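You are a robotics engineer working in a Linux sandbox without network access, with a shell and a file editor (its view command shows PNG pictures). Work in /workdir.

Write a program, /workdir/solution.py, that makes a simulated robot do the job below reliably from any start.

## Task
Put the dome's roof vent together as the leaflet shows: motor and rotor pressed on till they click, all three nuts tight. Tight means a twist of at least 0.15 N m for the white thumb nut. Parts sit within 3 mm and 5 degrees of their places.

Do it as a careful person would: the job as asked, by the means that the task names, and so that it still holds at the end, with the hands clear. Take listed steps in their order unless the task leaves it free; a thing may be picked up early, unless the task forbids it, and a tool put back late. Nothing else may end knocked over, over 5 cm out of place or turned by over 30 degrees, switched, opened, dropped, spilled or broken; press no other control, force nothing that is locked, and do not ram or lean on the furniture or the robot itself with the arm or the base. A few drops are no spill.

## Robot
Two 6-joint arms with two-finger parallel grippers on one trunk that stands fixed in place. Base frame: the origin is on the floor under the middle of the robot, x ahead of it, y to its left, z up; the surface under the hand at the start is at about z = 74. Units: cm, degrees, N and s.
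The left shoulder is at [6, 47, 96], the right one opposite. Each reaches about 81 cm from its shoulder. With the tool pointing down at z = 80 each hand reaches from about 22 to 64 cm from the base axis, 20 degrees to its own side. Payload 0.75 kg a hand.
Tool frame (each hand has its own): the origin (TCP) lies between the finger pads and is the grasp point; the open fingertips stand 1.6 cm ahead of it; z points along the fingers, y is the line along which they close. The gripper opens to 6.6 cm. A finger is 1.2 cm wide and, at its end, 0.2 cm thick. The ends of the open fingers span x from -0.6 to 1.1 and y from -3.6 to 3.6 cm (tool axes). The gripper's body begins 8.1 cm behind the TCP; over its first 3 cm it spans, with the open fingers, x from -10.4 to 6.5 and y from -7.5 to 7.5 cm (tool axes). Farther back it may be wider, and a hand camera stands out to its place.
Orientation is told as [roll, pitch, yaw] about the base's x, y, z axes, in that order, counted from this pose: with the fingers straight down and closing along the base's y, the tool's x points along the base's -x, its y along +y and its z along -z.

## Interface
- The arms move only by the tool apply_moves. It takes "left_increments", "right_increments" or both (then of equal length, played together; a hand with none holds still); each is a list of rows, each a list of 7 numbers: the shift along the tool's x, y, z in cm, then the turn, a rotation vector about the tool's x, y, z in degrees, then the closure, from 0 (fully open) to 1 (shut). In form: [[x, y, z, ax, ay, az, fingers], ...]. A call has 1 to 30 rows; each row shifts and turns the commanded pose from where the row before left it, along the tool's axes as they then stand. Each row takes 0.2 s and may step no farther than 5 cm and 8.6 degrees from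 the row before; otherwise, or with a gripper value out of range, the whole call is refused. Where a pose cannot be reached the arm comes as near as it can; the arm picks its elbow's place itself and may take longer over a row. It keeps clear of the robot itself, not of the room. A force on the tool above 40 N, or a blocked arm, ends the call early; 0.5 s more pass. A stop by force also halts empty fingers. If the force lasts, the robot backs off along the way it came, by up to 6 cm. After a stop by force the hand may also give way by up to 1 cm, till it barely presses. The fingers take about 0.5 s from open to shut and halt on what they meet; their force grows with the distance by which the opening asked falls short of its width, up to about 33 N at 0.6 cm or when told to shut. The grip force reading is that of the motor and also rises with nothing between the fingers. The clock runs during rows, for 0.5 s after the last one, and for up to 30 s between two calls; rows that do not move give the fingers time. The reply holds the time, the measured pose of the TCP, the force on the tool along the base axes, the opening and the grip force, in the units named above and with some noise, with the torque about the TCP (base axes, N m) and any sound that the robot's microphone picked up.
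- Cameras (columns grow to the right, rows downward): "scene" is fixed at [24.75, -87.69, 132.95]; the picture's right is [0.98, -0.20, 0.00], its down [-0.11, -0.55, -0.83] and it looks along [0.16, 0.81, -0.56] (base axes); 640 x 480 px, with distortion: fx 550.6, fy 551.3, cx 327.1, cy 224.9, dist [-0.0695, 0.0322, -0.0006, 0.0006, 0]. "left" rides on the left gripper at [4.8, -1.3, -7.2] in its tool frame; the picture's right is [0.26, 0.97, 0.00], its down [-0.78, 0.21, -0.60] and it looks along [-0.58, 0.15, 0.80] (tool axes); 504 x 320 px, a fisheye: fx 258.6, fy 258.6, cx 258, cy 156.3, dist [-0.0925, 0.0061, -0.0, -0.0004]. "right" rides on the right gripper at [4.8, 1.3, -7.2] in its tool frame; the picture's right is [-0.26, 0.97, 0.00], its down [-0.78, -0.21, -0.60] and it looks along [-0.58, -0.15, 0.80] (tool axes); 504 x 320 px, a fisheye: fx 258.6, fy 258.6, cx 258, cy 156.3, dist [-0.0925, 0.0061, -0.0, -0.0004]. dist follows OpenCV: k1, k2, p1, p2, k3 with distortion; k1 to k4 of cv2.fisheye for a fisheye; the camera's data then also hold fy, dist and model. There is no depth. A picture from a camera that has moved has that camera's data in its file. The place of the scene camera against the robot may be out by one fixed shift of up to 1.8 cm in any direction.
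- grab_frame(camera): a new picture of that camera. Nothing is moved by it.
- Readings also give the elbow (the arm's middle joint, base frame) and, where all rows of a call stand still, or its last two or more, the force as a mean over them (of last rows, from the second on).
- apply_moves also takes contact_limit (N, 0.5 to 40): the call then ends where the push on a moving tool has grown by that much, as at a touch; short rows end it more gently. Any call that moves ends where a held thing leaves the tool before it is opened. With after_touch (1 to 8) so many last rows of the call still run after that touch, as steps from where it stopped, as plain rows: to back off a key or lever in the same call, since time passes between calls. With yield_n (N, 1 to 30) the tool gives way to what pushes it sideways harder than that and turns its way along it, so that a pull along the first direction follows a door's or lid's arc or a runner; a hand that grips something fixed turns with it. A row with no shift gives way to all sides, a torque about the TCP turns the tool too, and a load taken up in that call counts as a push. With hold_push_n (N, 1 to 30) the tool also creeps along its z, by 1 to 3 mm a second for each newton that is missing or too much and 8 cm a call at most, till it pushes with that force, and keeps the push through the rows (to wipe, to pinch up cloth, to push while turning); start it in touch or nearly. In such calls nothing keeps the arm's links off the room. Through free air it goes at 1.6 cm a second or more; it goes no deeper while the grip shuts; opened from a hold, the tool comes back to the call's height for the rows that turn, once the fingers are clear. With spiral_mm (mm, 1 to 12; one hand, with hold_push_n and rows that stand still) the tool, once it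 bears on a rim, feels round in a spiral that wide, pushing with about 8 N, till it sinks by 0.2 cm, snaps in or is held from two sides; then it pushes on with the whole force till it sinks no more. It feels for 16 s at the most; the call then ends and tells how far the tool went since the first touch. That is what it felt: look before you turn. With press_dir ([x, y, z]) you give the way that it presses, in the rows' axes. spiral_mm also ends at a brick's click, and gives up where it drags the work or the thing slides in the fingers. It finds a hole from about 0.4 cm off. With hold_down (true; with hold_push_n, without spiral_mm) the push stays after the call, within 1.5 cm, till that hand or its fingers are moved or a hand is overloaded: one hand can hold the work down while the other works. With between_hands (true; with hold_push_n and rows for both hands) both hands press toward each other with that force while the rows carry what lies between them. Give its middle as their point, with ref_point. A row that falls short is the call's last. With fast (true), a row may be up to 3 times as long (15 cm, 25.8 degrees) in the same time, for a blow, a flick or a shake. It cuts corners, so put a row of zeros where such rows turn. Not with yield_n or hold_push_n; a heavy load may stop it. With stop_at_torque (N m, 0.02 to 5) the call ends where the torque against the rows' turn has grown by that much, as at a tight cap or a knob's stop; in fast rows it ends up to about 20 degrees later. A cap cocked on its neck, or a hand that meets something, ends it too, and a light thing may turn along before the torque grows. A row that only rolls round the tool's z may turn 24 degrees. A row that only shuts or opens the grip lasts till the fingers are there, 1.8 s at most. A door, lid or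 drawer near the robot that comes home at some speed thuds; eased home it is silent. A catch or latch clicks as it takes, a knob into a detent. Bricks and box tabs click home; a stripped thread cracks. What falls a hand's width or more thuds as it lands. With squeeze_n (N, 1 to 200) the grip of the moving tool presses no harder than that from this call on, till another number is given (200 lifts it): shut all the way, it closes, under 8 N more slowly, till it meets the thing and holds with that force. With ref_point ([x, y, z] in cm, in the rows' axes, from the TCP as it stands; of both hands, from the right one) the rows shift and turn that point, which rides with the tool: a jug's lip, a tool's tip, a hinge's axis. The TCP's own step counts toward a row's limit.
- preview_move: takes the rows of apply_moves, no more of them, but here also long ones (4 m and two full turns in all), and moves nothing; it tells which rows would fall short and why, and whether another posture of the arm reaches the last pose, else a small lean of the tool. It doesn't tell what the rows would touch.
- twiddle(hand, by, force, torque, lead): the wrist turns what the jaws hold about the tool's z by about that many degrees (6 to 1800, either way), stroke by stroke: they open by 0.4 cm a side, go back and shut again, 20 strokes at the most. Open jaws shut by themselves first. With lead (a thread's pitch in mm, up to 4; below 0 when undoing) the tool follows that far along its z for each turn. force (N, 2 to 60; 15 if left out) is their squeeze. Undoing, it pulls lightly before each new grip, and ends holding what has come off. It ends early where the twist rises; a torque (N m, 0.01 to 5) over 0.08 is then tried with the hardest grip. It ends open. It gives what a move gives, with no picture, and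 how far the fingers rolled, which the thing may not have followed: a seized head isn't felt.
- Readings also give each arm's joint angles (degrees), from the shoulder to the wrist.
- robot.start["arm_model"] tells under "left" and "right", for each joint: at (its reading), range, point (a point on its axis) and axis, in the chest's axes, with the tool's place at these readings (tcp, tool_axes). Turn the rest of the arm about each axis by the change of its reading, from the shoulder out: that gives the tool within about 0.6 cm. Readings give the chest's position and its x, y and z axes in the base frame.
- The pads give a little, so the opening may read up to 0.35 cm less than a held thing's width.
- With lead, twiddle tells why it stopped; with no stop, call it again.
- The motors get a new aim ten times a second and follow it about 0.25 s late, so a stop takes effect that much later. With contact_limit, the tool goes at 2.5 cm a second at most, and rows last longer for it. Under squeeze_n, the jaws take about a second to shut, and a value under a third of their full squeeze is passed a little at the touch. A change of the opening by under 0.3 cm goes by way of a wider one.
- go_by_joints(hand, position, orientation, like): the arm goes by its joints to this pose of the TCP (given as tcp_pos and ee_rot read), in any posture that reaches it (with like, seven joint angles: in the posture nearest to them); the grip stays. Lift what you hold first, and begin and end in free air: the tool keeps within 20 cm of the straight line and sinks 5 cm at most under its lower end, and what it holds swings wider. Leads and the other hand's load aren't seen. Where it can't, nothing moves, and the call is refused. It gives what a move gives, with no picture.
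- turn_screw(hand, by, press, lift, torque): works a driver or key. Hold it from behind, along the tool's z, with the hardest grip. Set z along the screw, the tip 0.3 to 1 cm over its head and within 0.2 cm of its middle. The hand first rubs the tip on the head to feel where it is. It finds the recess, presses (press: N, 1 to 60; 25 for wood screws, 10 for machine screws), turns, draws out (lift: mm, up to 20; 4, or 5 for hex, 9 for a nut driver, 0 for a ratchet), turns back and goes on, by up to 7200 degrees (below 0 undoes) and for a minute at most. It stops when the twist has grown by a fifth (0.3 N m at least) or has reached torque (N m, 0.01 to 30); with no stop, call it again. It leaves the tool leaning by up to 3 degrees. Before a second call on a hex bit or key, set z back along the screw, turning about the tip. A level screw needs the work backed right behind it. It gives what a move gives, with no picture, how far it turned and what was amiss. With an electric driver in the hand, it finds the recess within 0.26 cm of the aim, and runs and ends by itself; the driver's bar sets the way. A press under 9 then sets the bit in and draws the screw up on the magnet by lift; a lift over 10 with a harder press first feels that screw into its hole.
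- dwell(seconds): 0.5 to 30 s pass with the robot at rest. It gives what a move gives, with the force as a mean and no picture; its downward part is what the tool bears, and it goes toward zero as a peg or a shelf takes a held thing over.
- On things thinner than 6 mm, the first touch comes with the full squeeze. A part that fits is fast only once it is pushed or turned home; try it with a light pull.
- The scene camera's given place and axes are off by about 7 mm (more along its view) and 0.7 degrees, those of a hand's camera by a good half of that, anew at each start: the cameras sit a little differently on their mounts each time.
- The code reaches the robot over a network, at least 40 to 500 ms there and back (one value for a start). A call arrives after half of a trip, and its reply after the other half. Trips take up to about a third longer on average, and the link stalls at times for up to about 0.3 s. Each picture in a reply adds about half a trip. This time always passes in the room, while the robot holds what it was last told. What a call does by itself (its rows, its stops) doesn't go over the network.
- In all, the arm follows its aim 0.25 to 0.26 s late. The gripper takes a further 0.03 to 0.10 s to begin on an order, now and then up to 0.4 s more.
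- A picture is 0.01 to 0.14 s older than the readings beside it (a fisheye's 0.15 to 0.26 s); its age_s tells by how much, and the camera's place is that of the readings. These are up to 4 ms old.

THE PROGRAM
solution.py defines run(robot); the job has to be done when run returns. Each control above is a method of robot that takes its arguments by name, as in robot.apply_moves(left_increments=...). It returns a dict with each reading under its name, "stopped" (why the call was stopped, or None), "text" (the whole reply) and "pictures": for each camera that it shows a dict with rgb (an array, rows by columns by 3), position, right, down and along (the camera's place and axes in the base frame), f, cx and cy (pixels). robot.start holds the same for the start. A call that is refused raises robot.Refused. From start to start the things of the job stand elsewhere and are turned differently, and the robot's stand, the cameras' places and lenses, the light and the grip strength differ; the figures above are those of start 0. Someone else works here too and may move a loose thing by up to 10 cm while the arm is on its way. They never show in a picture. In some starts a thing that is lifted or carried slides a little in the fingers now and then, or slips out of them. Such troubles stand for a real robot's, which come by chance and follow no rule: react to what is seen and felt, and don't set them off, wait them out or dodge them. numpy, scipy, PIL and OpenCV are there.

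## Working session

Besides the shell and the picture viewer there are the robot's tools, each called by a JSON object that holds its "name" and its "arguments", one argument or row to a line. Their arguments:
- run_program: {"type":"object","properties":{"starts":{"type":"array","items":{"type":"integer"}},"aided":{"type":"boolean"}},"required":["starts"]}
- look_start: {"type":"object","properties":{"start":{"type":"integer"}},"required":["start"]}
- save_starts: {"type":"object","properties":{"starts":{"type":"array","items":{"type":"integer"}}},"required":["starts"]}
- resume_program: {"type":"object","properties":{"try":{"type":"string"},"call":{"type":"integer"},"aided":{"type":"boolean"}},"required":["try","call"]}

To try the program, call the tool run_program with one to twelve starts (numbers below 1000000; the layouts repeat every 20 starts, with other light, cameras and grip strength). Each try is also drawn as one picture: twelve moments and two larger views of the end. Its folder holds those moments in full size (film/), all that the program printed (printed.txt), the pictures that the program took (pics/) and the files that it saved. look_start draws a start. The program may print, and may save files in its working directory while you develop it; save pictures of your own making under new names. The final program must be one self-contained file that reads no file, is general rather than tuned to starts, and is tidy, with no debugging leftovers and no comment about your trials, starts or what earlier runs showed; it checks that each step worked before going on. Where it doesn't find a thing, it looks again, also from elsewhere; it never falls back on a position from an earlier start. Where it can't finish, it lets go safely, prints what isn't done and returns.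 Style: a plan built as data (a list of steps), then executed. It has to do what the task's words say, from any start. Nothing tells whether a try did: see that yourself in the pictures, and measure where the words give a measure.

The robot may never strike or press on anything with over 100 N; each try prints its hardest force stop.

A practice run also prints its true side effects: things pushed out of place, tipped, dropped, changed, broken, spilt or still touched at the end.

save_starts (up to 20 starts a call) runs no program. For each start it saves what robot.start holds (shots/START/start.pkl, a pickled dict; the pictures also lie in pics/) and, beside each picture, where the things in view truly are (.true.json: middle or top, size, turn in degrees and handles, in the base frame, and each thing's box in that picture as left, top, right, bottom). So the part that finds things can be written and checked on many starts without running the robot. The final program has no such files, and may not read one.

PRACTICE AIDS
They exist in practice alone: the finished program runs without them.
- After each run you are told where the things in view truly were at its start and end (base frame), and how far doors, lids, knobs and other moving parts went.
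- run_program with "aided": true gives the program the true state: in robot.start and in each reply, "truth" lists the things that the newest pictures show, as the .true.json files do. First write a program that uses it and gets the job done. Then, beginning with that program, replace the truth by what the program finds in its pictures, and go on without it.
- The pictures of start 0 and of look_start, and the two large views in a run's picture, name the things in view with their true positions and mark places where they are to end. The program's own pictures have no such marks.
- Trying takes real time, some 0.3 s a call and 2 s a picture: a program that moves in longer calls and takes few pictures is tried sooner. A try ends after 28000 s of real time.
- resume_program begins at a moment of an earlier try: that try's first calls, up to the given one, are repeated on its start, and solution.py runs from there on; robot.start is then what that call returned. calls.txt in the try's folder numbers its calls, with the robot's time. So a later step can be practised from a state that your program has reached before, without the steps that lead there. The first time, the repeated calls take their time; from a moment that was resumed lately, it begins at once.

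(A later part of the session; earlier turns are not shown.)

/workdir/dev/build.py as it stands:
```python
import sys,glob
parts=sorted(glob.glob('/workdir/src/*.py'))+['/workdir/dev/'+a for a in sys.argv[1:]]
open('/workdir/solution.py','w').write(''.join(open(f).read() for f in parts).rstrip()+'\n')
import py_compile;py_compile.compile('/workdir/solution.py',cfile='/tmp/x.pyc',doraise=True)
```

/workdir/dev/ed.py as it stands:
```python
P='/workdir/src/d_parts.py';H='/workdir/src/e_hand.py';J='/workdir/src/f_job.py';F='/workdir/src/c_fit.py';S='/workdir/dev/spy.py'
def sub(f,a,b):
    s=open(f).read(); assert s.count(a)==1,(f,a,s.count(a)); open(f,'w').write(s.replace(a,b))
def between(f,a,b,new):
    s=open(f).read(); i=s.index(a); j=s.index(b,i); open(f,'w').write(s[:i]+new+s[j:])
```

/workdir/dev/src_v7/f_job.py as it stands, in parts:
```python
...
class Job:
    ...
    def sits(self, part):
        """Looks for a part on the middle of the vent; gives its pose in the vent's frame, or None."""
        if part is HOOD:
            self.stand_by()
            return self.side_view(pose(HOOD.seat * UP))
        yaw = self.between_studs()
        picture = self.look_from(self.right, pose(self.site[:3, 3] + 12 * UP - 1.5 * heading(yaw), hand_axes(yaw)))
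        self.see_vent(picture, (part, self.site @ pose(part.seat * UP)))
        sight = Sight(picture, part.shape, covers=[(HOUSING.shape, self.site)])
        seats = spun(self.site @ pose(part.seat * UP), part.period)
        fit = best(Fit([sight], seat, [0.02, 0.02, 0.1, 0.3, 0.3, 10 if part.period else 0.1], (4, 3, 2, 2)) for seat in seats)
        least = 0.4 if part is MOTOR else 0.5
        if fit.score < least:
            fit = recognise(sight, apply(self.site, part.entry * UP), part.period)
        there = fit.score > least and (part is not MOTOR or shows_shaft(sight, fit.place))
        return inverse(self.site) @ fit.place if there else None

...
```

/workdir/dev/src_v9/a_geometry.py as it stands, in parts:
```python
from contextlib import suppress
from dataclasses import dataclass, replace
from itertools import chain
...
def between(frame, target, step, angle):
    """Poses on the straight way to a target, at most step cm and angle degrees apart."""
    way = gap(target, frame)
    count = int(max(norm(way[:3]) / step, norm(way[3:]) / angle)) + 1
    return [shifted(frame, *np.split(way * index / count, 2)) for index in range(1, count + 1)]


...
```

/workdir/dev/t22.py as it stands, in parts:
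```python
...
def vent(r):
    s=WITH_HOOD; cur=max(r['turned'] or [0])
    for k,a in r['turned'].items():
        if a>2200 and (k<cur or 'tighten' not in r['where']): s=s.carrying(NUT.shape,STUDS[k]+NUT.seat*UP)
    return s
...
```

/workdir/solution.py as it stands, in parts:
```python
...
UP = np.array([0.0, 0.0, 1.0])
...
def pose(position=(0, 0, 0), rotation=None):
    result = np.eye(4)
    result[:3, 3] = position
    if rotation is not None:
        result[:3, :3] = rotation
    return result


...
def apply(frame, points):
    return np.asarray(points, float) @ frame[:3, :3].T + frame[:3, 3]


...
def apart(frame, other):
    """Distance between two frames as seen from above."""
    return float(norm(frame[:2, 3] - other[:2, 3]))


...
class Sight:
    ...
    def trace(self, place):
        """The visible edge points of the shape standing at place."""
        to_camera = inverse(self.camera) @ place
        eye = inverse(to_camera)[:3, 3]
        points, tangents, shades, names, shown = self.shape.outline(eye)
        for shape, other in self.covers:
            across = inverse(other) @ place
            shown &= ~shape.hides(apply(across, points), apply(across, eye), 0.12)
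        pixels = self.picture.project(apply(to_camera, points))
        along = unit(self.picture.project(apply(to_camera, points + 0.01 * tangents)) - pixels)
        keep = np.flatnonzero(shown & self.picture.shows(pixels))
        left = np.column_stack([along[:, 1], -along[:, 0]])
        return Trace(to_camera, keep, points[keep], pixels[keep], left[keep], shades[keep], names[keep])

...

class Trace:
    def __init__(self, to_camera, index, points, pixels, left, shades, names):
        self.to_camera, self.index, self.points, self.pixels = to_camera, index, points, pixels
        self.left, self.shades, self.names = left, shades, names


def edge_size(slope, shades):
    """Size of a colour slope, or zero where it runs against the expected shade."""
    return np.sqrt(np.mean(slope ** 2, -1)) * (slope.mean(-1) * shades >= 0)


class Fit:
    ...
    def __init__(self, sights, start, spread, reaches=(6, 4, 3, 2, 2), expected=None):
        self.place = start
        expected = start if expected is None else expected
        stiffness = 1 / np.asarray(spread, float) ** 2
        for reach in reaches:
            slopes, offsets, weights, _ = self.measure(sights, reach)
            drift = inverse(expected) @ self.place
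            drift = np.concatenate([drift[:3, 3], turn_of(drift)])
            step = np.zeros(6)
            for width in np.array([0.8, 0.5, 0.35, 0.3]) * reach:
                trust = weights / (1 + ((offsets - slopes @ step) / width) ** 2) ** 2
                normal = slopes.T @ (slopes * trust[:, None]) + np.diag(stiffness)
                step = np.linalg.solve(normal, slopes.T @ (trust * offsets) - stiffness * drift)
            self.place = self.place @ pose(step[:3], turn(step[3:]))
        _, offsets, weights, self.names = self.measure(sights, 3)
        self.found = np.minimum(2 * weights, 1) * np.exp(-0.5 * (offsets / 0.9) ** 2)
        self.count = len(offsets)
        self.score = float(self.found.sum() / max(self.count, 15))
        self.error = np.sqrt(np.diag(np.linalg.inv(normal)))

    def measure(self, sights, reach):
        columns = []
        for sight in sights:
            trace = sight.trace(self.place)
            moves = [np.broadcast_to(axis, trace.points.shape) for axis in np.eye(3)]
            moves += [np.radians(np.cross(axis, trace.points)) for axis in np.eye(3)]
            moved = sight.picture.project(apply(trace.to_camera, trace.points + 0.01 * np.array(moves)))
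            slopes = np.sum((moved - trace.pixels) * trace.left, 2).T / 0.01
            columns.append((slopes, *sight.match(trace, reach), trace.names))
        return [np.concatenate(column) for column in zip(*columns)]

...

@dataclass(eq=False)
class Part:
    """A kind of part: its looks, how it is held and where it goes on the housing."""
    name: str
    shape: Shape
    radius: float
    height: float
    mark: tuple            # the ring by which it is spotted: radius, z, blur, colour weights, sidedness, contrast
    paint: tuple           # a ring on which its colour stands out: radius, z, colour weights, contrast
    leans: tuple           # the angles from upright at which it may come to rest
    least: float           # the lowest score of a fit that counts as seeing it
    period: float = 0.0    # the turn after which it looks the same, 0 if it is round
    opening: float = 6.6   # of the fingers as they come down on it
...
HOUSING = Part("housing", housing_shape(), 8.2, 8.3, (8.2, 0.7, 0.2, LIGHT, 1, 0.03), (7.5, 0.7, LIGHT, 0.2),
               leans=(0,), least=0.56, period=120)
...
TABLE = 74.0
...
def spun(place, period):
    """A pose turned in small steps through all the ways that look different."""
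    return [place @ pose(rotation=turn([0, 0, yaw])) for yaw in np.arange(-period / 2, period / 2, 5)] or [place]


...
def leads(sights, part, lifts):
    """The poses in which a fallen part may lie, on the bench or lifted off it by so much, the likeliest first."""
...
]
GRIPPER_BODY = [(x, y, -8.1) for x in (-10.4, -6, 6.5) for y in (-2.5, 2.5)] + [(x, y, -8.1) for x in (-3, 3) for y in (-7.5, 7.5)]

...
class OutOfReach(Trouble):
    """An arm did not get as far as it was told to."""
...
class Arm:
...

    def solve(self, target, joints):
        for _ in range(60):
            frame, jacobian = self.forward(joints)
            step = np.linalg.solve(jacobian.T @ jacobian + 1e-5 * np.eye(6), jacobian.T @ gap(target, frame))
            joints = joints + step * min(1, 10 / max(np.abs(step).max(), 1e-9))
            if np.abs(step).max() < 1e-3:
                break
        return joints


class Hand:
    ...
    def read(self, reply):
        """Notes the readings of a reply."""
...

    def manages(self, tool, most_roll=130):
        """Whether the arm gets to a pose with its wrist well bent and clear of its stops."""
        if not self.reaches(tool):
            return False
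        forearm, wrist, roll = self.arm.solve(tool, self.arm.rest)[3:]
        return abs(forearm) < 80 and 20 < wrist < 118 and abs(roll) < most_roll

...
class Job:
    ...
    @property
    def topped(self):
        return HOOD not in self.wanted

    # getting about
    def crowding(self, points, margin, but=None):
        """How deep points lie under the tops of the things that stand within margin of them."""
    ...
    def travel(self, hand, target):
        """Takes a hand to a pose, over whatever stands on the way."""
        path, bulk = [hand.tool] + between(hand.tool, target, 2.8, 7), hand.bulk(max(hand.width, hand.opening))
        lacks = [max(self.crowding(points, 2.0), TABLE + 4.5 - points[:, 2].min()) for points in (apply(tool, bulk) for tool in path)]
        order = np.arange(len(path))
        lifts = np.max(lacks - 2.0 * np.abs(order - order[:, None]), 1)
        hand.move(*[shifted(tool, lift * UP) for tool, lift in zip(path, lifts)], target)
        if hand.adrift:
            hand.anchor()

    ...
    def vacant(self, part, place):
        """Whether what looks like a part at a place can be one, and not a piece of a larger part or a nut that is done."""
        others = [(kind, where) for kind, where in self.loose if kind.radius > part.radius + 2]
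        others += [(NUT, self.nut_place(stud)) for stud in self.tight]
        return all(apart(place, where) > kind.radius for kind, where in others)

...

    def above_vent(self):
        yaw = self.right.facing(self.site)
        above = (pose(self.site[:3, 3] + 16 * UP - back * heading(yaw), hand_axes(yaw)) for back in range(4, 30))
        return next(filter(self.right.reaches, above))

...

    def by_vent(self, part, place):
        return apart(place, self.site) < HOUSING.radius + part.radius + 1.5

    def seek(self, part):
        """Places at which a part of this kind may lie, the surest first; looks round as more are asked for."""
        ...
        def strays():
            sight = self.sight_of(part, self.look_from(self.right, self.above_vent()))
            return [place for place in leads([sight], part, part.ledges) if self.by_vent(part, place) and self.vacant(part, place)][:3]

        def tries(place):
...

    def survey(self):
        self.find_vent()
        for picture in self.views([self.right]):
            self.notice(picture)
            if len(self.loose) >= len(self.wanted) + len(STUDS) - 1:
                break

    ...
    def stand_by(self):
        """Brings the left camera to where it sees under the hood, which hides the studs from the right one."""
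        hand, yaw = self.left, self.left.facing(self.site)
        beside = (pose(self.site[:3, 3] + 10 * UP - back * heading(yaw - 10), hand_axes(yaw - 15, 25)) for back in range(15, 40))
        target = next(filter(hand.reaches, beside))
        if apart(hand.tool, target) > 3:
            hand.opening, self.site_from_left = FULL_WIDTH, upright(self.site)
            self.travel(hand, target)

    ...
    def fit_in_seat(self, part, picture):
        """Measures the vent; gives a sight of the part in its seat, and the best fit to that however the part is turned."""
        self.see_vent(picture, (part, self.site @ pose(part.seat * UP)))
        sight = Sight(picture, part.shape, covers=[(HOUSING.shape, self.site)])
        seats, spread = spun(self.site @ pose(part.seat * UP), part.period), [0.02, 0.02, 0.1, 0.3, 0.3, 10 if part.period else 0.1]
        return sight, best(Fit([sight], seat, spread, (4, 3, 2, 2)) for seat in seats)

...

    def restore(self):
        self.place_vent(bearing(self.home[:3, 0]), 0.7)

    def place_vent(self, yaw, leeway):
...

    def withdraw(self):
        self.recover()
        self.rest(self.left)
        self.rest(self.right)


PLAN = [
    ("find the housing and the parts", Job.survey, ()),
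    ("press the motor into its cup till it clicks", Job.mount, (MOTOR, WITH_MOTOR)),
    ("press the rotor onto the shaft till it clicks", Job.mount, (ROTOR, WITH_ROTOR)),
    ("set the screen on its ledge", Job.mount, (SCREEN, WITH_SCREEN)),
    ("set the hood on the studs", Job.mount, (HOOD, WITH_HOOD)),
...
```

```bash
cd /workdir/dev && cat > e.py <<'E'
from ed import *
A='/workdir/src/a_geometry.py'
sub(A,"from contextlib import suppress\n",'''"""Puts the dome's roof vent together: motor, rotor, screen, hood and three thumb nuts.

Each part is found by fitting its outline to the pictures of a hand's camera, and is brought to
its place by sight. The steps stand in PLAN, at the end; each one checks its own result and is
tried again, after a fresh look at the bench, if it has not worked.
"""

from contextlib import suppress
''')
sub(F,"        self.error = np.sqrt(np.diag(np.linalg.inv(normal)))\n","")
between(F,"class Trace:","def edge_size",'''@dataclass
class Trace:
    """The visible edge points of a shape, their pixels, and the picture's direction to the left of each edge."""
    to_camera: np.ndarray
    points: np.ndarray
    pixels: np.ndarray
    left: np.ndarray
    shades: np.ndarray
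    names: np.ndarray


''')
sub(F,"Trace(to_camera, keep, points[keep]","Trace(to_camera, points[keep]")
sub(H,'''    def manages(self''','''    def first_in_reach(self, tools):
        for tool in filter(self.reaches, tools):
            return tool
        raise OutOfReach(f"the {self.side} hand does not reach far enough")

    def manages(self''')
sub(J,"return next(filter(self.right.reaches, above))","return self.right.first_in_reach(above)")
sub(J,"target = next(filter(hand.reaches, beside))","target = hand.first_in_reach(beside)")
E
python3 e.py; cd ..; python3 dev/build.py; grep -n "^class \|^def \|^    def " solution.py | wc -l; python3 - <<'E'
import ast
s=open('/workdir/solution.py').read();t=ast.parse(s)
print([f.name for f in ast.walk(t) if isinstance(f,(ast.FunctionDef,ast.ClassDef)) and not ast.get_docstring(f)])
print([(i+1,len(l)) for i,l in enumerate(s.splitlines()) if len(l)>130])
E
grep -n "#" solution.py | cut -c1-170
```

```text
190
['pose', 'inverse', 'apply', 'norm', 'unit', 'wrap', 'bearing', 'heading', 'housing_shape', 'motor_shape', 'rotor_shape', 'screen_shape', 'hood_shape', 'nut_shape', 'upturned', 'fingers_shape', 'station', 'drawn_back', 'run', '__init__', 'shows', '__init__', 'line', 'solid', '__init__', '__init__', 'measure', '__post_init__', 'small', 'rim', 'middle', 'centred', 'tinge', '__init__', 'solve', '__init__', 'tool', 'reaches', 'first_in_reach', 'mask_fingers', '__init__', 'topped', 'rest', 'make_room_for', 'forget', 'above_vent', 'sight_of', 'by_vent', 'survey', 'opening_for', 'restore', 'withdraw', 'trace', 'trace', 'placed', 'known', 'strays', 'tries', 'way', 'at', 'knob', 'moved']
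[(718, 131), (1097, 134), (1206, 135), (1517, 132)]
20:# ---------------------------------------------------------------- geometry
116:# ---------------------------------------------------------------- pictures
172:# ---------------------------------------------------------------- outlines and their fit to pictures
382:# ---------------------------------------------------------------- the parts (cm, origin under the middle)
457:    mark: tuple            # the ring by which it is spotted: radius, z, blur, colour weights, sidedness, contrast
458:    paint: tuple           # a ring on which its colour stands out: radius, z, colour weights, contrast
459:    leans: tuple           # the angles from upright at which it may come to rest
460:    least: float           # the lowest score of a fit that counts as seeing it
461:    period: float = 0.0    # the turn after which it looks the same, 0 if it is round
462:    opening: float = 6.6   # of the fingers as they come down on it
463:    width: float = 0.0     # of the fingers when they hold it
464:    hold: tuple = (0, 0, 0)  # where the fingers grip it: ahead of, left of and above its origin
465:    most_tilt: float = 0.0  # of the hand that fits it
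466:    entry: float = 0.0     # height at which it first meets what it goes on
467:    seat: float = 0.0      # height at which it belongs
468:    snaps: bool = False    # whether it clicks into its seat
469:    ledges: tuple = (0,)   # the heights at which it may come to rest if it falls on the vent
470:    cover: Shape = None    # what it hides of other things, if that is more than its shape does
518:# ---------------------------------------------------------------- finding parts
522:CLEAR = 0.87  # a score that leaves no doubt
525:WORKTOP = (BENCH[..., 0] < 60) & (BENCH[..., 1] > -48)  # the part of it in front of the leaflet and the other things
702:# ---------------------------------------------------------------- the hands
706:FROM_TIPS = pose([-0.37, 0, -FINGER_TIP])  # the tool as seen from the middle of the fingertips
709:TILTS = (-35, 50)  # between which the gripper's body stays above its fingertips
710:STIFFNESS = 15.0  # N for each cm by which the tool is told to go below what it rests on
712:FINGER_HULLS = [  # x, distance outward from the pad, z
867:    # seeing
907:    # moving
1022:# ---------------------------------------------------------------- the job
1024:VIEWS = {  # where each hand looks over the bench from: x, y, height above it, yaw
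1030:WORKING_REACH = {"right": 55.5, "left": 77.0}  # from a shoulder to the middle of the vent
1031:TOPPLING = 72  # the lean from which a rotor that stands on edge falls the right way up
1033:# Twists on a nut in N m as read, which takes in the wrist's friction and lies well above what the nut keeps.
1083:    # getting about
1111:    # looking for things
1229:    # picking up and putting down
1431:    # fitting
1606:    # nuts
1785:    # when things go wrong
```

```bash
cd /workdir && for n in 718 1097 1206 1517; do sed -n ${n}p solution.py; done; cd dev; cat > e.py <<'E'
from ed import *
sub(H,"GRIPPER_BODY = [(x, y, -8.1) for x in (-10.4, -6, 6.5) for y in (-2.5, 2.5)] + [(x, y, -8.1) for x in (-3, 3) for y in (-7.5, 7.5)]",
"GRIPPER_BODY = [(x, side * y, -8.1) for x, y in ((-10.4, 2.5), (-6, 2.5), (6.5, 2.5), (-3, 7.5), (3, 7.5)) for side in (1, -1)]")
sub(J,'''        lacks = [max(self.crowding(points, 2.0), TABLE + 4.5 - points[:, 2].min()) for points in (apply(tool, bulk) for tool in path)]
''','''        swept = (apply(tool, bulk) for tool in path)
        lacks = [max(self.crowding(points, 2.0), TABLE + 4.5 - points[:, 2].min()) for points in swept]
''')
sub(J,'''            return [place for place in leads([sight], part, part.ledges) if self.by_vent(part, place) and self.vacant(part, place)][:3]
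''','''            places = leads([sight], part, part.ledges)
            return [place for place in places if self.by_vent(part, place) and self.vacant(part, place)][:3]
''')
sub(J,'''        seats, spread = spun(self.site @ pose(part.seat * UP), part.period), [0.02, 0.02, 0.1, 0.3, 0.3, 10 if part.period else 0.1]
''','''        seats = spun(self.site @ pose(part.seat * UP), part.period)
        spread = [0.02, 0.02, 0.1, 0.3, 0.3, 10 if part.period else 0.1]
''')
sub(J,'''    def by_vent(self, part, place):
        return apart(place, self.site) < HOUSING.radius + part.radius + 1.5
''','''    def by_vent(self, part, place):
        """Whether a part at a place lies on the vent or close beside it."""
        return self.site is not None and apart(place, self.site) < HOUSING.radius + part.radius + 1.5
''')
sub(J,'''    def survey(self):
''','''    def survey(self):
        """Finds the housing and looks round for the parts; one that is missed is sought when its turn comes."""
''')
sub(J,'''    def restore(self):
''','''    def restore(self):
        """Turns the finished vent back to how the housing stood."""
''')
sub(J,'''    def withdraw(self):
''','''    def withdraw(self):
        """Lets go of everything and takes both hands off to the sides."""
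''')
sub(J,'''    def above_vent(self):
''','''    def above_vent(self):
        """The right tool's pose for looking down on the vent."""
''')
sub(J,'''    def topped(self):
''','''    def topped(self):
        """Whether the hood is on."""
''')
sub(F,'''    def measure(self, sights, reach):
''','''    def measure(self, sights, reach):
        """For all edge points: how the pose moves them, the offsets and weights of their matches, and their names."""
''')
sub(H,'''    def solve(self, target, joints):
''','''    def solve(self, target, joints):
        """The joint angles, near the given ones, that put the tool at a pose."""
''')
E
python3 e.py; cd ..; python3 dev/build.py; cp solution.py dev/clean_057.py
```

```text
GRIPPER_BODY = [(x, y, -8.1) for x in (-10.4, -6, 6.5) for y in (-2.5, 2.5)] + [(x, y, -8.1) for x in (-3, 3) for y in (-7.5, 7.5)]
        lacks = [max(self.crowding(points, 2.0), TABLE + 4.5 - points[:, 2].min()) for points in (apply(tool, bulk) for tool in path)]
            return [place for place in leads([sight], part, part.ledges) if self.by_vent(part, place) and self.vacant(part, place)][:3]
        seats, spread = spun(self.site @ pose(part.seat * UP), part.period), [0.02, 0.02, 0.1, 0.3, 0.3, 10 if part.period else 0.1]
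```

{"name": "run_program", "arguments": {
  "starts": [1000,1001,1002,1003,1004,1005,1006,1007,1008,1009,1010,1011]
}}

```text
start 1000: the program ran to its end; ended at 1071 s after 825 calls; force stops 0; side effects: none; picture: runs/057_start1000/film.png
truly, at the start (base frame, cm): vent housing middle [48.2, -14.2, 77.8], turned -90.0 degrees; insect screen middle [51.8, -35.2, 75.4], turned -86.0 degrees; solar hood middle [50.7, 5.8, 75.0], turned -90.0 degrees; fan motor middle [29.8, -17.8, 75.7], turned -105.0 degrees; fan rotor middle [36.7, -31.1, 75.0], turned -90.0 degrees; white thumb nut middle [29.5, 3.2, 74.8], turned -123.0 degrees; white thumb nut middle [28.7, -9.0, 74.8], turned -67.0 degrees; white thumb nut middle [34.9, -5.3, 74.8], turned -82.0 degrees; brass post middle [35.7, -59.2, 79.8], turned -90.0 degrees; brass post middle [40.7, -59.2, 79.8], turned -90.0 degrees; green mosaic pane middle [54.7, -52.9, 79.4], turned 0.0 degrees; yellow mosaic pane middle [54.7, -56.5, 79.4], turned 0.0 degrees; brass post middle [35.7, -64.2, 79.8], turned -90.0 degrees; brass post middle [40.7, -64.2, 79.8], turned -90.0 degrees; purple mosaic pane middle [54.7, -60.1, 79.4], turned 0.0 degrees; post holder middle [38.2, -64.2, 74.9], turned -90.0 degrees
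truly, at the end (base frame, cm): vent housing middle [47.9, -13.1, 77.8], turned -89.0 degrees; insect screen middle [48.0, -13.2, 78.8], turned -71.0 degrees; solar hood middle [48.0, -13.1, 81.2], turned -89.0 degrees; white thumb nut middle [44.4, -7.3, 81.5], turned 138.0 degrees; white thumb nut middle [44.6, -19.1, 81.5], turned 11.0 degrees; white thumb nut middle [54.7, -13.0, 81.5], turned -77.0 degrees; brass post middle [35.7, -59.2, 79.8], turned -90.0 degrees; brass post middle [40.7, -59.2, 79.8], turned -90.0 degrees; brass post middle [35.7, -64.2, 79.8], turned -90.0 degrees; brass post middle [40.7, -64.2, 79.8], turned -90.0 degrees; green mosaic pane middle [54.7, -52.9, 79.4], turned 0.0 degrees; yellow mosaic pane middle [54.7, -56.5, 79.4], turned 0.0 degrees; post holder middle [38.2, -64.2, 74.9], turned -90.0 degrees; brass post middle [35.7, -69.2, 79.8], turned -90.0 degrees; brass post middle [40.7, -69.2, 79.8], turned -90.0 degrees; purple mosaic pane middle [54.7, -60.1, 79.4], turned 0.0 degrees
truly, parts that move: dome door turns from 0 (shut) to 95 (open) degrees: 0 at the start, 0 to 0 on the way, 0 at the end
start the first nut: the nut was not seen to sit well in the fingers
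The vent is put together.

start 1001: the program ran to its end; ended at 893 s after 677 calls; force stops 0; side effects: none; picture: runs/057_start1001/film.png
truly, at the start (base frame, cm): vent housing middle [48.2, -14.2, 77.8], turned -90.0 degrees; insect screen middle [49.8, -37.2, 75.4], turned -58.0 degrees; solar hood middle [50.7, 5.8, 75.0], turned -90.0 degrees; fan motor middle [30.2, -18.9, 75.7], turned -105.0 degrees; fan rotor middle [34.1, -29.2, 75.0], turned -83.0 degrees; white thumb nut middle [27.8, -2.6, 74.8], turned -61.0 degrees; white thumb nut middle [28.6, -9.8, 74.8], turned -63.0 degrees; white thumb nut middle [36.7, -2.0, 74.8], turned -111.0 degrees; brass post middle [40.7, -59.2, 79.8], turned -90.0 degrees; brass post middle [35.7, -59.2, 79.8], turned -90.0 degrees; green mosaic pane middle [54.7, -52.9, 79.4], turned 0.0 degrees; yellow mosaic pane middle [54.7, -56.5, 79.4], turned 0.0 degrees; brass post middle [40.7, -64.2, 79.8], turned -90.0 degrees; brass post middle [35.7, -64.2, 79.8], turned -90.0 degrees; purple mosaic pane middle [54.7, -60.1, 79.4], turned 0.0 degrees; vent leaflet middle [72.0, -31.2, 87.3], turned -90.0 degrees
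truly, at the end (base frame, cm): vent housing middle [46.8, -13.7, 77.8], turned -90.0 degrees; insect screen middle [46.8, -13.7, 78.8], turned -51.0 degrees; solar hood middle [46.8, -13.6, 81.2], turned -90.0 degrees; white thumb nut middle [53.6, -13.7, 81.5], turned 72.0 degrees; white thumb nut middle [43.4, -19.6, 81.5], turned -29.0 degrees; white thumb nut middle [43.4, -7.8, 81.5], turned 146.0 degrees; brass post middle [35.7, -59.2, 79.8], turned -90.0 degrees; brass post middle [40.7, -59.2, 79.8], turned -90.0 degrees; brass post middle [35.7, -64.2, 79.8], turned -90.0 degrees; green mosaic pane middle [54.7, -52.9, 79.4], turned 0.0 degrees; brass post middle [40.7, -64.2, 79.8], turned -90.0 degrees; yellow mosaic pane middle [54.7, -56.5, 79.4], turned 0.0 degrees; post holder middle [38.2, -64.2, 74.9], turned -90.0 degrees; brass post middle [35.7, -69.2, 79.8], turned -90.0 degrees; purple mosaic pane middle [54.7, -60.1, 79.4], turned 0.0 degrees; brass post middle [40.7, -69.2, 79.8], turned -90.0 degrees
truly, parts that move: dome door turns from 0 (shut) to 95 (open) degrees: 0 at the start, 0 to 0 on the way, 0 at the end
The vent is put together.

start 1002: the program ran to its end; ended at 781 s after 635 calls; force stops 0; side effects: none; picture: runs/057_start1002/film.png
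truly, at the start (base frame, cm): vent housing middle [47.8, -12.7, 77.8], turned -93.0 degrees; insect screen middle [52.7, -32.2, 75.4], turned -90.0 degrees; solar hood middle [50.7, 5.8, 75.0], turned -90.0 degrees; fan motor middle [28.5, -20.3, 75.7], turned -94.0 degrees; fan rotor middle [39.4, -36.2, 75.0], turned -76.0 degrees; white thumb nut middle [35.6, 9.3, 74.8], turned -68.0 degrees; white thumb nut middle [30.3, 2.8, 74.8], turned -95.0 degrees; white thumb nut middle [31.7, -6.0, 74.8], turned -105.0 degrees; brass post middle [35.7, -59.2, 79.8], turned -90.0 degrees; brass post middle [40.7, -59.2, 79.8], turned -90.0 degrees; green mosaic pane middle [54.7, -52.9, 79.4], turned 0.0 degrees; yellow mosaic pane middle [54.7, -56.5, 79.4], turned 0.0 degrees; brass post middle [35.7, -64.2, 79.8], turned -90.0 degrees; brass post middle [40.7, -64.2, 79.8], turned -90.0 degrees; vent leaflet middle [72.0, -31.2, 87.3], turned -90.0 degrees; purple mosaic pane middle [54.7, -60.1, 79.4], turned 0.0 degrees
truly, at the end (base frame, cm): vent housing middle [47.0, -11.2, 77.8], turned -92.0 degrees; insect screen middle [47.0, -11.2, 78.8], turned -84.0 degrees; solar hood middle [47.0, -11.2, 81.2], turned -92.0 degrees; white thumb nut middle [43.8, -5.2, 81.5], turned 165.0 degrees; white thumb nut middle [53.8, -11.4, 81.5], turned 44.0 degrees; white thumb nut middle [43.4, -17.0, 81.5], turned -59.0 degrees; brass post middle [35.7, -59.2, 79.8], turned -90.0 degrees; brass post middle [40.7, -59.2, 79.8], turned -90.0 degrees; brass post middle [35.7, -64.2, 79.8], turned -90.0 degrees; brass post middle [40.7, -64.2, 79.8], turned -90.0 degrees; green mosaic pane middle [54.7, -52.9, 79.4], turned 0.0 degrees; yellow mosaic pane middle [54.7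, -56.5, 79.4], turned 0.0 degrees; post holder middle [38.2, -64.2, 74.9], turned -90.0 degrees; brass post middle [35.7, -69.2, 79.8], turned -90.0 degrees; brass post middle [40.7, -69.2, 79.8], turned -90.0 degrees; purple mosaic pane middle [54.7, -60.1, 79.4], turned 0.0 degrees
truly, parts that move: dome door turns from 0 (shut) to 95 (open) degrees: 0 at the start, 0 to 0 on the way, 0 at the end
start the third nut: the nut was lost from sight as the hand came down
The vent is put together.

start 1003: the program ran to its end; ended at 902 s after 721 calls; force stops 0; side effects: none; picture: runs/057_start1003/film.png
truly, at the start (base frame, cm): vent housing middle [48.2, -14.2, 77.8], turned -90.0 degrees; insect screen middle [49.8, -35.3, 75.4], turned -97.0 degrees; solar hood middle [50.7, 5.8, 75.0], turned -90.0 degrees; fan motor middle [28.9, -12.6, 75.7], turned -125.0 degrees; fan rotor middle [35.0, -31.6, 75.0], turned -82.0 degrees; white thumb nut middle [33.3, 9.0, 74.8], turned -103.0 degrees; white thumb nut middle [28.3, -0.9, 74.8], turned -76.0 degrees; white thumb nut middle [35.1, -1.1, 74.8], turned -124.0 degrees; green mosaic pane middle [54.7, -52.9, 79.4], turned 0.0 degrees; brass post middle [40.7, -59.2, 79.8], turned -90.0 degrees; brass post middle [35.7, -59.2, 79.8], turned -90.0 degrees; vent leaflet middle [72.0, -31.2, 87.3], turned -90.0 degrees; yellow mosaic pane middle [54.7, -56.5, 79.4], turned 0.0 degrees; brass post middle [40.7, -64.2, 79.8], turned -90.0 degrees; brass post middle [35.7, -64.2, 79.8], turned -90.0 degrees; purple mosaic pane middle [54.7, -60.1, 79.4], turned 0.0 degrees
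truly, at the end (base frame, cm): vent housing middle [48.5, -14.3, 77.8], turned -87.0 degrees; insect screen middle [48.5, -14.3, 78.8], turned -86.0 degrees; solar hood middle [48.6, -14.3, 81.2], turned -88.0 degrees; white thumb nut middle [44.8, -8.6, 81.5], turned 145.0 degrees; white thumb nut middle [45.4, -20.4, 81.5], turned -49.0 degrees; white thumb nut middle [55.3, -14.0, 81.5], turned -8.0 degrees; brass post middle [35.7, -59.2, 79.8], turned -90.0 degrees; brass post middle [40.7, -59.2, 79.8], turned -90.0 degrees; brass post middle [35.7, -64.2, 79.8], turned -90.0 degrees; green mosaic pane middle [54.7, -52.9, 79.4], turned 0.0 degrees; brass post middle [40.7, -64.2, 79.8], turned -90.0 degrees; yellow mosaic pane middle [54.7, -56.5, 79.4], turned 0.0 degrees; post holder middle [38.2, -64.2, 74.9], turned -90.0 degrees; brass post middle [35.7, -69.2, 79.8], turned -90.0 degrees; purple mosaic pane middle [54.7, -60.1, 79.4], turned 0.0 degrees; brass post middle [40.7, -69.2, 79.8], turned -90.0 degrees
truly, parts that move: dome door turns from 0 (shut) to 95 (open) degrees: 0 at the start, 0 to 0 on the way, 0 at the end
The vent is put together.

start 1004: the program ran to its end; ended at 955 s after 636 calls; force stops 0; side effects: none; picture: runs/057_start1004/film.png
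truly, at the start (base frame, cm): vent housing middle [48.2, -14.2, 77.8], turned -90.0 degrees; insect screen middle [52.7, -33.6, 75.4], turned -91.0 degrees; solar hood middle [50.7, 5.8, 75.0], turned -90.0 degrees; fan motor middle [28.0, -18.3, 75.7], turned -65.0 degrees; fan rotor middle [34.7, -35.8, 75.0], turned -119.0 degrees; white thumb nut middle [39.8, -1.0, 74.8], turned -95.0 degrees; white thumb nut middle [32.0, 1.0, 74.8], turned -80.0 degrees; white thumb nut middle [31.4, -5.7, 74.8], turned -67.0 degrees; brass post middle [35.7, -59.2, 79.8], turned -90.0 degrees; brass post middle [40.7, -59.2, 79.8], turned -90.0 degrees
truly, at the end (base frame, cm): vent housing middle [48.1, -14.6, 77.8], turned -87.0 degrees; insect screen middle [48.1, -14.6, 78.8], turned -80.0 degrees; solar hood middle [48.1, -14.6, 81.2], turned -88.0 degrees; white thumb nut middle [44.4, -8.9, 81.5], turned 154.0 degrees; white thumb nut middle [54.9, -14.3, 81.5], turned 28.0 degrees; white thumb nut middle [45.0, -20.6, 81.5], turned -19.0 degrees; brass post middle [35.7, -59.2, 79.8], turned -90.0 degrees; brass post middle [40.7, -59.2, 79.8], turned -90.0 degrees; brass post middle [35.7, -64.2, 79.8], turned -90.0 degrees; brass post middle [40.7, -64.2, 79.8], turned -90.0 degrees; green mosaic pane middle [54.7, -52.9, 79.4], turned 0.0 degrees; post holder middle [38.2, -64.2, 74.9], turned -90.0 degrees; yellow mosaic pane middle [54.7, -56.5, 79.4], turned 0.0 degrees; brass post middle [35.7, -69.2, 79.8], turned -90.0 degrees; brass post middle [40.7, -69.2, 79.8], turned -90.0 degrees; purple mosaic pane middle [54.7, -60.1, 79.4], turned 0.0 degrees
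truly, parts that move: dome door turns from 0 (shut) to 95 (open) degrees: 0 at the start, 0 to 0 on the way, 0 at the end
The vent is put together.

start 1005: the program ran to its end; ended at 935 s after 656 calls; force stops 0; side effects: none; picture: runs/057_start1005/film.png
truly, at the start (base frame, cm): vent housing middle [48.2, -14.2, 77.8], turned -90.0 degrees; insect screen middle [49.5, -37.4, 75.4], turned -85.0 degrees; solar hood middle [50.7, 5.8, 75.0], turned -90.0 degrees; fan motor middle [32.5, -20.8, 75.7], turned -87.0 degrees; fan rotor middle [36.7, -31.1, 75.0], turned -90.0 degrees; white thumb nut middle [34.9, 10.4, 74.8], turned -89.0 degrees; white thumb nut middle [33.9, 1.8, 74.8], turned -63.0 degrees; white thumb nut middle [36.0, -4.2, 74.8], turned -86.0 degrees; green mosaic pane middle [54.7, -52.9, 79.4], turned 0.0 degrees; brass post middle [40.7, -59.2, 79.8], turned -90.0 degrees; brass post middle [35.7, -59.2, 79.8], turned -90.0 degrees; yellow mosaic pane middle [54.7, -56.5, 79.4], turned 0.0 degrees; brass post middle [40.7, -64.2, 79.8], turned -90.0 degrees; brass post middle [35.7, -64.2, 79.8], turned -90.0 degrees; purple mosaic pane middle [54.7, -60.1, 79.4], turned 0.0 degrees; vent leaflet middle [72.0, -31.2, 87.3], turned -90.0 degrees
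truly, at the end (base frame, cm): vent housing middle [48.3, -14.7, 77.8], turned -90.0 degrees; insect screen middle [48.3, -14.7, 78.8], turned -72.0 degrees; solar hood middle [48.3, -14.7, 81.2], turned -90.0 degrees; white thumb nut middle [44.9, -8.8, 81.5], turned 156.0 degrees; white thumb nut middle [55.1, -14.7, 81.5], turned 66.0 degrees; white thumb nut middle [44.9, -20.6, 81.5], turned -53.0 degrees; brass post middle [35.7, -59.2, 79.8], turned -90.0 degrees; brass post middle [40.7, -59.2, 79.8], turned -90.0 degrees; brass post middle [35.7, -64.2, 79.8], turned -90.0 degrees; green mosaic pane middle [54.7, -52.9, 79.4], turned 0.0 degrees; brass post middle [40.7, -64.2, 79.8], turned -90.0 degrees; yellow mosaic pane middle [54.7, -56.5, 79.4], turned 0.0 degrees; post holder middle [38.2, -64.2, 74.9], turned -90.0 degrees; brass post middle [35.7, -69.2, 79.8], turned -90.0 degrees; purple mosaic pane middle [54.7, -60.1, 79.4], turned 0.0 degrees; brass post middle [40.7, -69.2, 79.8], turned -90.0 degrees
truly, parts that move: dome door turns from 0 (shut) to 95 (open) degrees: 0 at the start, 0 to 0 on the way, 0 at the end
The vent is put together.

start 1006: the program ran to its end; ended at 812 s after 645 calls; force stops 0; side effects: none; picture: runs/057_start1006/film.png
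truly, at the start (base frame, cm): vent housing middle [47.9, -13.3, 77.8], turned -91.0 degrees; insect screen middle [52.5, -34.7, 75.4], turned -96.0 degrees; solar hood middle [50.7, 5.8, 75.0], turned -90.0 degrees; fan motor middle [32.5, -20.1, 75.7], turned -115.0 degrees; fan rotor middle [34.2, -33.6, 75.0], turned -87.0 degrees; white thumb nut middle [36.2, 9.0, 74.8], turned -73.0 degrees; white thumb nut middle [32.0, 1.5, 74.8], turned -118.0 degrees; white thumb nut middle [28.9, -16.0, 74.8], turned -94.0 degrees; brass post middle [35.7, -59.2, 79.8], turned -90.0 degrees; green mosaic pane middle [54.7, -52.9, 79.4], turned 0.0 degrees; brass post middle [40.7, -59.2, 79.8], turned -90.0 degrees; vent leaflet middle [72.0, -31.2, 87.3], turned -90.0 degrees; yellow mosaic pane middle [54.7, -56.5, 79.4], turned 0.0 degrees
truly, at the end (base frame, cm): vent housing middle [47.6, -12.7, 77.8], turned -91.0 degrees; insect screen middle [47.6, -12.7, 78.8], turned -82.0 degrees; solar hood middle [47.6, -12.7, 81.2], turned -91.0 degrees; white thumb nut middle [44.3, -6.8, 81.5], turned 162.0 degrees; white thumb nut middle [54.4, -12.9, 81.5], turned 14.0 degrees; white thumb nut middle [44.1, -18.5, 81.5], turned -69.0 degrees; brass post middle [35.7, -59.2, 79.8], turned -90.0 degrees; brass post middle [40.7, -59.2, 79.8], turned -90.0 degrees; brass post middle [35.7, -64.2, 79.8], turned -90.0 degrees; green mosaic pane middle [54.7, -52.9, 79.4], turned 0.0 degrees; brass post middle [40.7, -64.2, 79.8], turned -90.0 degrees; yellow mosaic pane middle [54.7, -56.5, 79.4], turned 0.0 degrees; post holder middle [38.2, -64.2, 74.9], turned -90.0 degrees; brass post middle [35.7, -69.2, 79.8], turned -90.0 degrees; purple mosaic pane middle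 [54.7, -60.1, 79.4], turned 0.0 degrees; brass post middle [40.7, -69.2, 79.8], turned -90.0 degrees
truly, parts that move: dome door turns from 0 (shut) to 95 (open) degrees: 0 at the start, 0 to 0 on the way, 0 at the end
The vent is put together.

start 1007: the program ran to its end; ended at 832 s after 653 calls; force stops 0; side effects: none; picture: runs/057_start1007/film.png
truly, at the start (base frame, cm): vent housing middle [48.2, -14.2, 77.8], turned -90.0 degrees; insect screen middle [52.5, -35.7, 75.4], turned -91.0 degrees; solar hood middle [50.7, 5.8, 75.0], turned -90.0 degrees; fan motor middle [28.9, -11.8, 75.7], turned -88.0 degrees; fan rotor middle [35.0, -28.8, 75.0], turned -82.0 degrees; white thumb nut middle [35.0, 8.1, 74.8], turned -96.0 degrees; white thumb nut middle [30.4, 0.0, 74.8], turned -90.0 degrees; white thumb nut middle [37.0, -1.9, 74.8], turned -81.0 degrees; brass post middle [35.7, -59.2, 79.8], turned -90.0 degrees; brass post middle [40.7, -59.2, 79.8], turned -90.0 degrees; green mosaic pane middle [54.7, -52.9, 79.4], turned 0.0 degrees; brass post middle [35.7, -64.2, 79.8], turned -90.0 degrees; brass post middle [40.7, -64.2, 79.8], turned -90.0 degrees; purple mosaic pane middle [54.7, -60.1, 79.4], turned 0.0 degrees; vent leaflet middle [72.0, -31.2, 87.3], turned -90.0 degrees; post holder middle [38.2, -64.2, 74.9], turned -90.0 degrees
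truly, at the end (base frame, cm): vent housing middle [48.5, -14.9, 77.8], turned -92.0 degrees; insect screen middle [48.4, -14.8, 78.8], turned -88.0 degrees; solar hood middle [48.5, -14.9, 81.2], turned -92.0 degrees; white thumb nut middle [45.3, -8.9, 81.5], turned 152.0 degrees; white thumb nut middle [44.9, -20.6, 81.5], turned -65.0 degrees; white thumb nut middle [55.3, -15.1, 81.5], turned 33.0 degrees; brass post middle [35.7, -59.2, 79.8], turned -90.0 degrees; brass post middle [40.7, -59.2, 79.8], turned -90.0 degrees; brass post middle [35.7, -64.2, 79.8], turned -90.0 degrees; brass post middle [40.7, -64.2, 79.8], turned -90.0 degrees; green mosaic pane middle [54.7, -52.9, 79.4], turned 0.0 degrees; yellow mosaic pane middle [54.7, -56.5, 79.4], turned 0.0 degrees; post holder middle [38.2, -64.2, 74.9], turned -90.0 degrees; brass post middle [35.7, -69.2, 79.8], turned -90.0 degrees; brass post middle [40.7, -69.2, 79.8], turned -90.0 degrees; purple mosaic pane middle [54.7, -60.1, 79.4], turned 0.0 degrees
truly, parts that move: dome door turns from 0 (shut) to 95 (open) degrees: 0 at the start, 0 to 0 on the way, 0 at the end
The vent is put together.

start 1008: the program ran to its end; ended at 898 s after 626 calls; force stops 0; side effects: none; picture: runs/057_start1008/film.png
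truly, at the start (base frame, cm): vent housing middle [47.9, -13.0, 77.8], turned -86.0 degrees; insect screen middle [50.3, -36.7, 75.4], turned -94.0 degrees; solar hood middle [50.7, 5.8, 75.0], turned -90.0 degrees; fan motor middle [28.2, -17.8, 75.7], turned -121.0 degrees; fan rotor middle [34.0, -28.4, 75.0], turned -79.0 degrees; white thumb nut middle [37.3, 13.5, 74.8], turned -113.0 degrees; white thumb nut middle [31.2, 1.3, 74.8], turned -75.0 degrees; white thumb nut middle [28.6, -6.3, 74.8], turned -116.0 degrees; brass post middle [40.7, -59.2, 79.8], turned -90.0 degrees; brass post middle [35.7, -59.2, 79.8], turned -90.0 degrees; green mosaic pane middle [54.7, -52.9, 79.4], turned 0.0 degrees; yellow mosaic pane middle [54.7, -56.5, 79.4], turned 0.0 degrees; brass post middle [40.7, -64.2, 79.8], turned -90.0 degrees; brass post middle [35.7, -64.2, 79.8], turned -90.0 degrees; vent leaflet middle [72.0, -31.2, 87.3], turned -90.0 degrees; purple mosaic pane middle [54.7, -60.1, 79.4], turned 0.0 degrees
truly, at the end (base frame, cm): vent housing middle [47.9, -12.0, 77.8], turned -85.0 degrees; insect screen middle [48.0, -12.1, 78.8], turned -65.0 degrees; solar hood middle [47.9, -12.0, 81.2], turned -85.0 degrees; white thumb nut middle [44.0, -6.5, 81.5], turned 121.0 degrees; white thumb nut middle [54.7, -11.4, 81.5], turned 54.0 degrees; white thumb nut middle [45.0, -18.2, 81.5], turned -60.0 degrees; brass post middle [35.7, -59.2, 79.8], turned -90.0 degrees; brass post middle [40.7, -59.2, 79.8], turned -90.0 degrees; brass post middle [35.7, -64.2, 79.8], turned -90.0 degrees; brass post middle [40.7, -64.2, 79.8], turned -90.0 degrees; green mosaic pane middle [54.7, -52.9, 79.4], turned 0.0 degrees; yellow mosaic pane middle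 [54.7, -56.5, 79.4], turned 0.0 degrees; post holder middle [38.2, -64.2, 74.9], turned -90.0 degrees; brass post middle [35.7, -69.2, 79.8], turned -90.0 degrees; brass post middle [40.7, -69.2, 79.8], turned -90.0 degrees; purple mosaic pane middle [54.7, -60.1, 79.4], turned 0.0 degrees
truly, parts that move: dome door turns from 0 (shut) to 95 (open) degrees: 0 at the start, 0 to 0 on the way, 0 at the end
The vent is put together.

start 1009: the program ran to its end; ended at 840 s after 695 calls; force stops 0; side effects: none; picture: runs/057_start1009/film.png
truly, at the start (base frame, cm): vent housing middle [48.2, -14.2, 77.8], turned -90.0 degrees; insect screen middle [52.6, -33.4, 75.4], turned -84.0 degrees; solar hood middle [50.7, 5.8, 75.0], turned -90.0 degrees; fan motor middle [32.3, -21.3, 75.7], turned -112.0 degrees; fan rotor middle [37.7, -36.7, 75.0], turned -100.0 degrees; white thumb nut middle [36.8, 11.3, 74.8], turned -59.0 degrees; white thumb nut middle [32.9, 0.6, 74.8], turned -68.0 degrees; white thumb nut middle [28.4, -12.2, 74.8], turned -85.0 degrees; brass post middle [35.7, -59.2, 79.8], turned -90.0 degrees; brass post middle [40.7, -59.2, 79.8], turned -90.0 degrees; green mosaic pane middle [54.7, -52.9, 79.4], turned 0.0 degrees; yellow mosaic pane middle [54.7, -56.5, 79.4], turned 0.0 degrees; brass post middle [35.7, -64.2, 79.8], turned -90.0 degrees; brass post middle [40.7, -64.2, 79.8], turned -90.0 degrees; purple mosaic pane middle [54.7, -60.1, 79.4], turned 0.0 degrees; vent leaflet middle [72.0, -31.2, 87.3], turned -90.0 degrees
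truly, at the end (base frame, cm): vent housing middle [47.7, -14.3, 77.8], turned -94.0 degrees; insect screen middle [47.8, -14.3, 78.8], turned -74.0 degrees; solar hood middle [47.8, -14.2, 81.2], turned -94.0 degrees; white thumb nut middle [44.7, -8.1, 81.5], turned -173.0 degrees; white thumb nut middle [54.5, -14.7, 81.5], turned 85.0 degrees; white thumb nut middle [43.9, -19.9, 81.5], turned -56.0 degrees; brass post middle [35.7, -59.2, 79.8], turned -90.0 degrees; brass post middle [40.7, -59.2, 79.8], turned -90.0 degrees; brass post middle [35.7, -64.2, 79.8], turned -90.0 degrees; green mosaic pane middle [54.7, -52.9, 79.4], turned 0.0 degrees; brass post middle [40.7, -64.2, 79.8], turned -90.0 degrees; yellow mosaic pane middle [54.7, -56.5, 79.4], turned 0.0 degrees; post holder middle [38.2, -64.2, 74.9], turned -90.0 degrees; brass post middle [35.7, -69.2, 79.8], turned -90.0 degrees; purple mosaic pane middle [54.7, -60.1, 79.4], turned 0.0 degrees; brass post middle [40.7, -69.2, 79.8], turned -90.0 degrees
truly, parts that move: dome door turns from 0 (shut) to 95 (open) degrees: 0 at the start, 0 to 0 on the way, 0 at the end
The vent is put together.

start 1010: the program ran to its end; ended at 799 s after 629 calls; force stops 0; side effects: none; picture: runs/057_start1010/film.png
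truly, at the start (base frame, cm): vent housing middle [47.7, -12.8, 77.8], turned -88.0 degrees; insect screen middle [52.6, -35.5, 75.4], turned -77.0 degrees; solar hood middle [50.7, 5.8, 75.0], turned -90.0 degrees; fan motor middle [30.0, -20.4, 75.7], turned -117.0 degrees; fan rotor middle [35.2, -30.3, 75.0], turned -114.0 degrees; white thumb nut middle [29.6, 6.0, 74.8], turned -89.0 degrees; white thumb nut middle [34.3, 0.5, 74.8], turned -82.0 degrees; white thumb nut middle [31.7, -6.9, 74.8], turned -71.0 degrees; vent leaflet middle [72.0, -31.2, 87.3], turned -90.0 degrees; green mosaic pane middle [54.7, -52.9, 79.4], turned 0.0 degrees; brass post middle [35.7, -59.2, 79.8], turned -90.0 degrees; brass post middle [40.7, -59.2, 79.8], turned -90.0 degrees
truly, at the end (base frame, cm): vent housing middle [46.0, -11.2, 77.8], turned -88.0 degrees; insect screen middle [46.0, -11.2, 78.8], turned -69.0 degrees; solar hood middle [46.0, -11.2, 81.2], turned -89.0 degrees; white thumb nut middle [42.5, -5.4, 81.5], turned 143.0 degrees; white thumb nut middle [52.8, -11.0, 81.5], turned 46.0 degrees; white thumb nut middle [42.8, -17.1, 81.5], turned -33.0 degrees; brass post middle [35.7, -59.2, 79.8], turned -90.0 degrees; brass post middle [40.7, -59.2, 79.8], turned -90.0 degrees; brass post middle [35.7, -64.2, 79.8], turned -90.0 degrees; brass post middle [40.7, -64.2, 79.8], turned -90.0 degrees; green mosaic pane middle [54.7, -52.9, 79.4], turned 0.0 degrees; yellow mosaic pane middle [54.7, -56.5, 79.4], turned 0.0 degrees; post holder middle [38.2, -64.2, 74.9], turned -90.0 degrees; brass post middle [35.7, -69.2, 79.8], turned -90.0 degrees; brass post middle [40.7, -69.2, 79.8], turned -90.0 degrees; purple mosaic pane middle [54.7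, -60.1, 79.4], turned 0.0 degrees
truly, parts that move: dome door turns from 0 (shut) to 95 (open) degrees: 0 at the start, 0 to 0 on the way, 0 at the end
The vent is put together.

start 1011: the program ran to its end; ended at 898 s after 612 calls; force stops 0; side effects: none; picture: runs/057_start1011/film.png
truly, at the start (base frame, cm): vent housing middle [49.2, -13.1, 77.8], turned -90.0 degrees; insect screen middle [50.4, -36.2, 75.4], turned -82.0 degrees; solar hood middle [50.7, 5.8, 75.0], turned -90.0 degrees; fan motor middle [29.4, -21.7, 75.7], turned -56.0 degrees; fan rotor middle [34.0, -30.4, 75.0], turned -87.0 degrees; white thumb nut middle [32.7, 9.7, 74.8], turned -98.0 degrees; white thumb nut middle [28.4, 0.5, 74.8], turned -92.0 degrees; white thumb nut middle [38.4, -2.9, 74.8], turned -113.0 degrees; brass post middle [35.7, -59.2, 79.8], turned -90.0 degrees; brass post middle [40.7, -59.2, 79.8], turned -90.0 degrees; green mosaic pane middle [54.7, -52.9, 79.4], turned 0.0 degrees; yellow mosaic pane middle [54.7, -56.5, 79.4], turned 0.0 degrees; brass post middle [35.7, -64.2, 79.8], turned -90.0 degrees; brass post middle [40.7, -64.2, 79.8], turned -90.0 degrees; vent leaflet middle [72.0, -31.2, 87.3], turned -90.0 degrees; purple mosaic pane middle [54.7, -60.1, 79.4], turned 0.0 degrees
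truly, at the end (base frame, cm): vent housing middle [49.8, -14.2, 77.8], turned -88.0 degrees; insect screen middle [49.8, -14.2, 78.8], turned -65.0 degrees; solar hood middle [49.8, -14.2, 81.2], turned -88.0 degrees; white thumb nut middle [46.1, -8.5, 81.5], turned 130.0 degrees; white thumb nut middle [46.6, -20.2, 81.5], turned -70.0 degrees; white thumb nut middle [56.6, -13.9, 81.5], turned 37.0 degrees; brass post middle [35.7, -59.2, 79.8], turned -90.0 degrees; brass post middle [40.7, -59.2, 79.8], turned -90.0 degrees; brass post middle [35.7, -64.2, 79.8], turned -90.0 degrees; brass post middle [40.7, -64.2, 79.8], turned -90.0 degrees; green mosaic pane middle [54.7, -52.9, 79.4], turned 0.0 degrees; yellow mosaic pane middle [54.7, -56.5, 79.4], turned 0.0 degrees; post holder middle [38.2, -64.2, 74.9], turned -90.0 degrees; brass post middle [35.7, -69.2, 79.8], turned -90.0 degrees; purple mosaic pane middle [54.7, -60.1, 79.4], turned 0.0 degrees; brass post middle [40.7, -69.2, 79.8], turned -90.0 degrees
truly, parts that move: dome door turns from 0 (shut) to 95 (open) degrees: 0 at the start, 0 to 0 on the way, 0 at the end
The vent is put together.
```

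```bash
cd /workdir; ls; ls runs | tail -20; cmp solution.py dev/clean_057.py && echo same; wc -l solution.py
```

```text
dev
pics
runs
shots
solution.py
src
start0
tab.py
056_start272
056_start273
056_start274
056_start275
056_start276
056_start277
056_start278
056_start279
057_start1000
057_start1001
057_start1002
057_start1003
057_start1004
057_start1005
057_start1006
057_start1007
057_start1008
057_start1009
057_start1010
057_start1011
same
1861 solution.py
```

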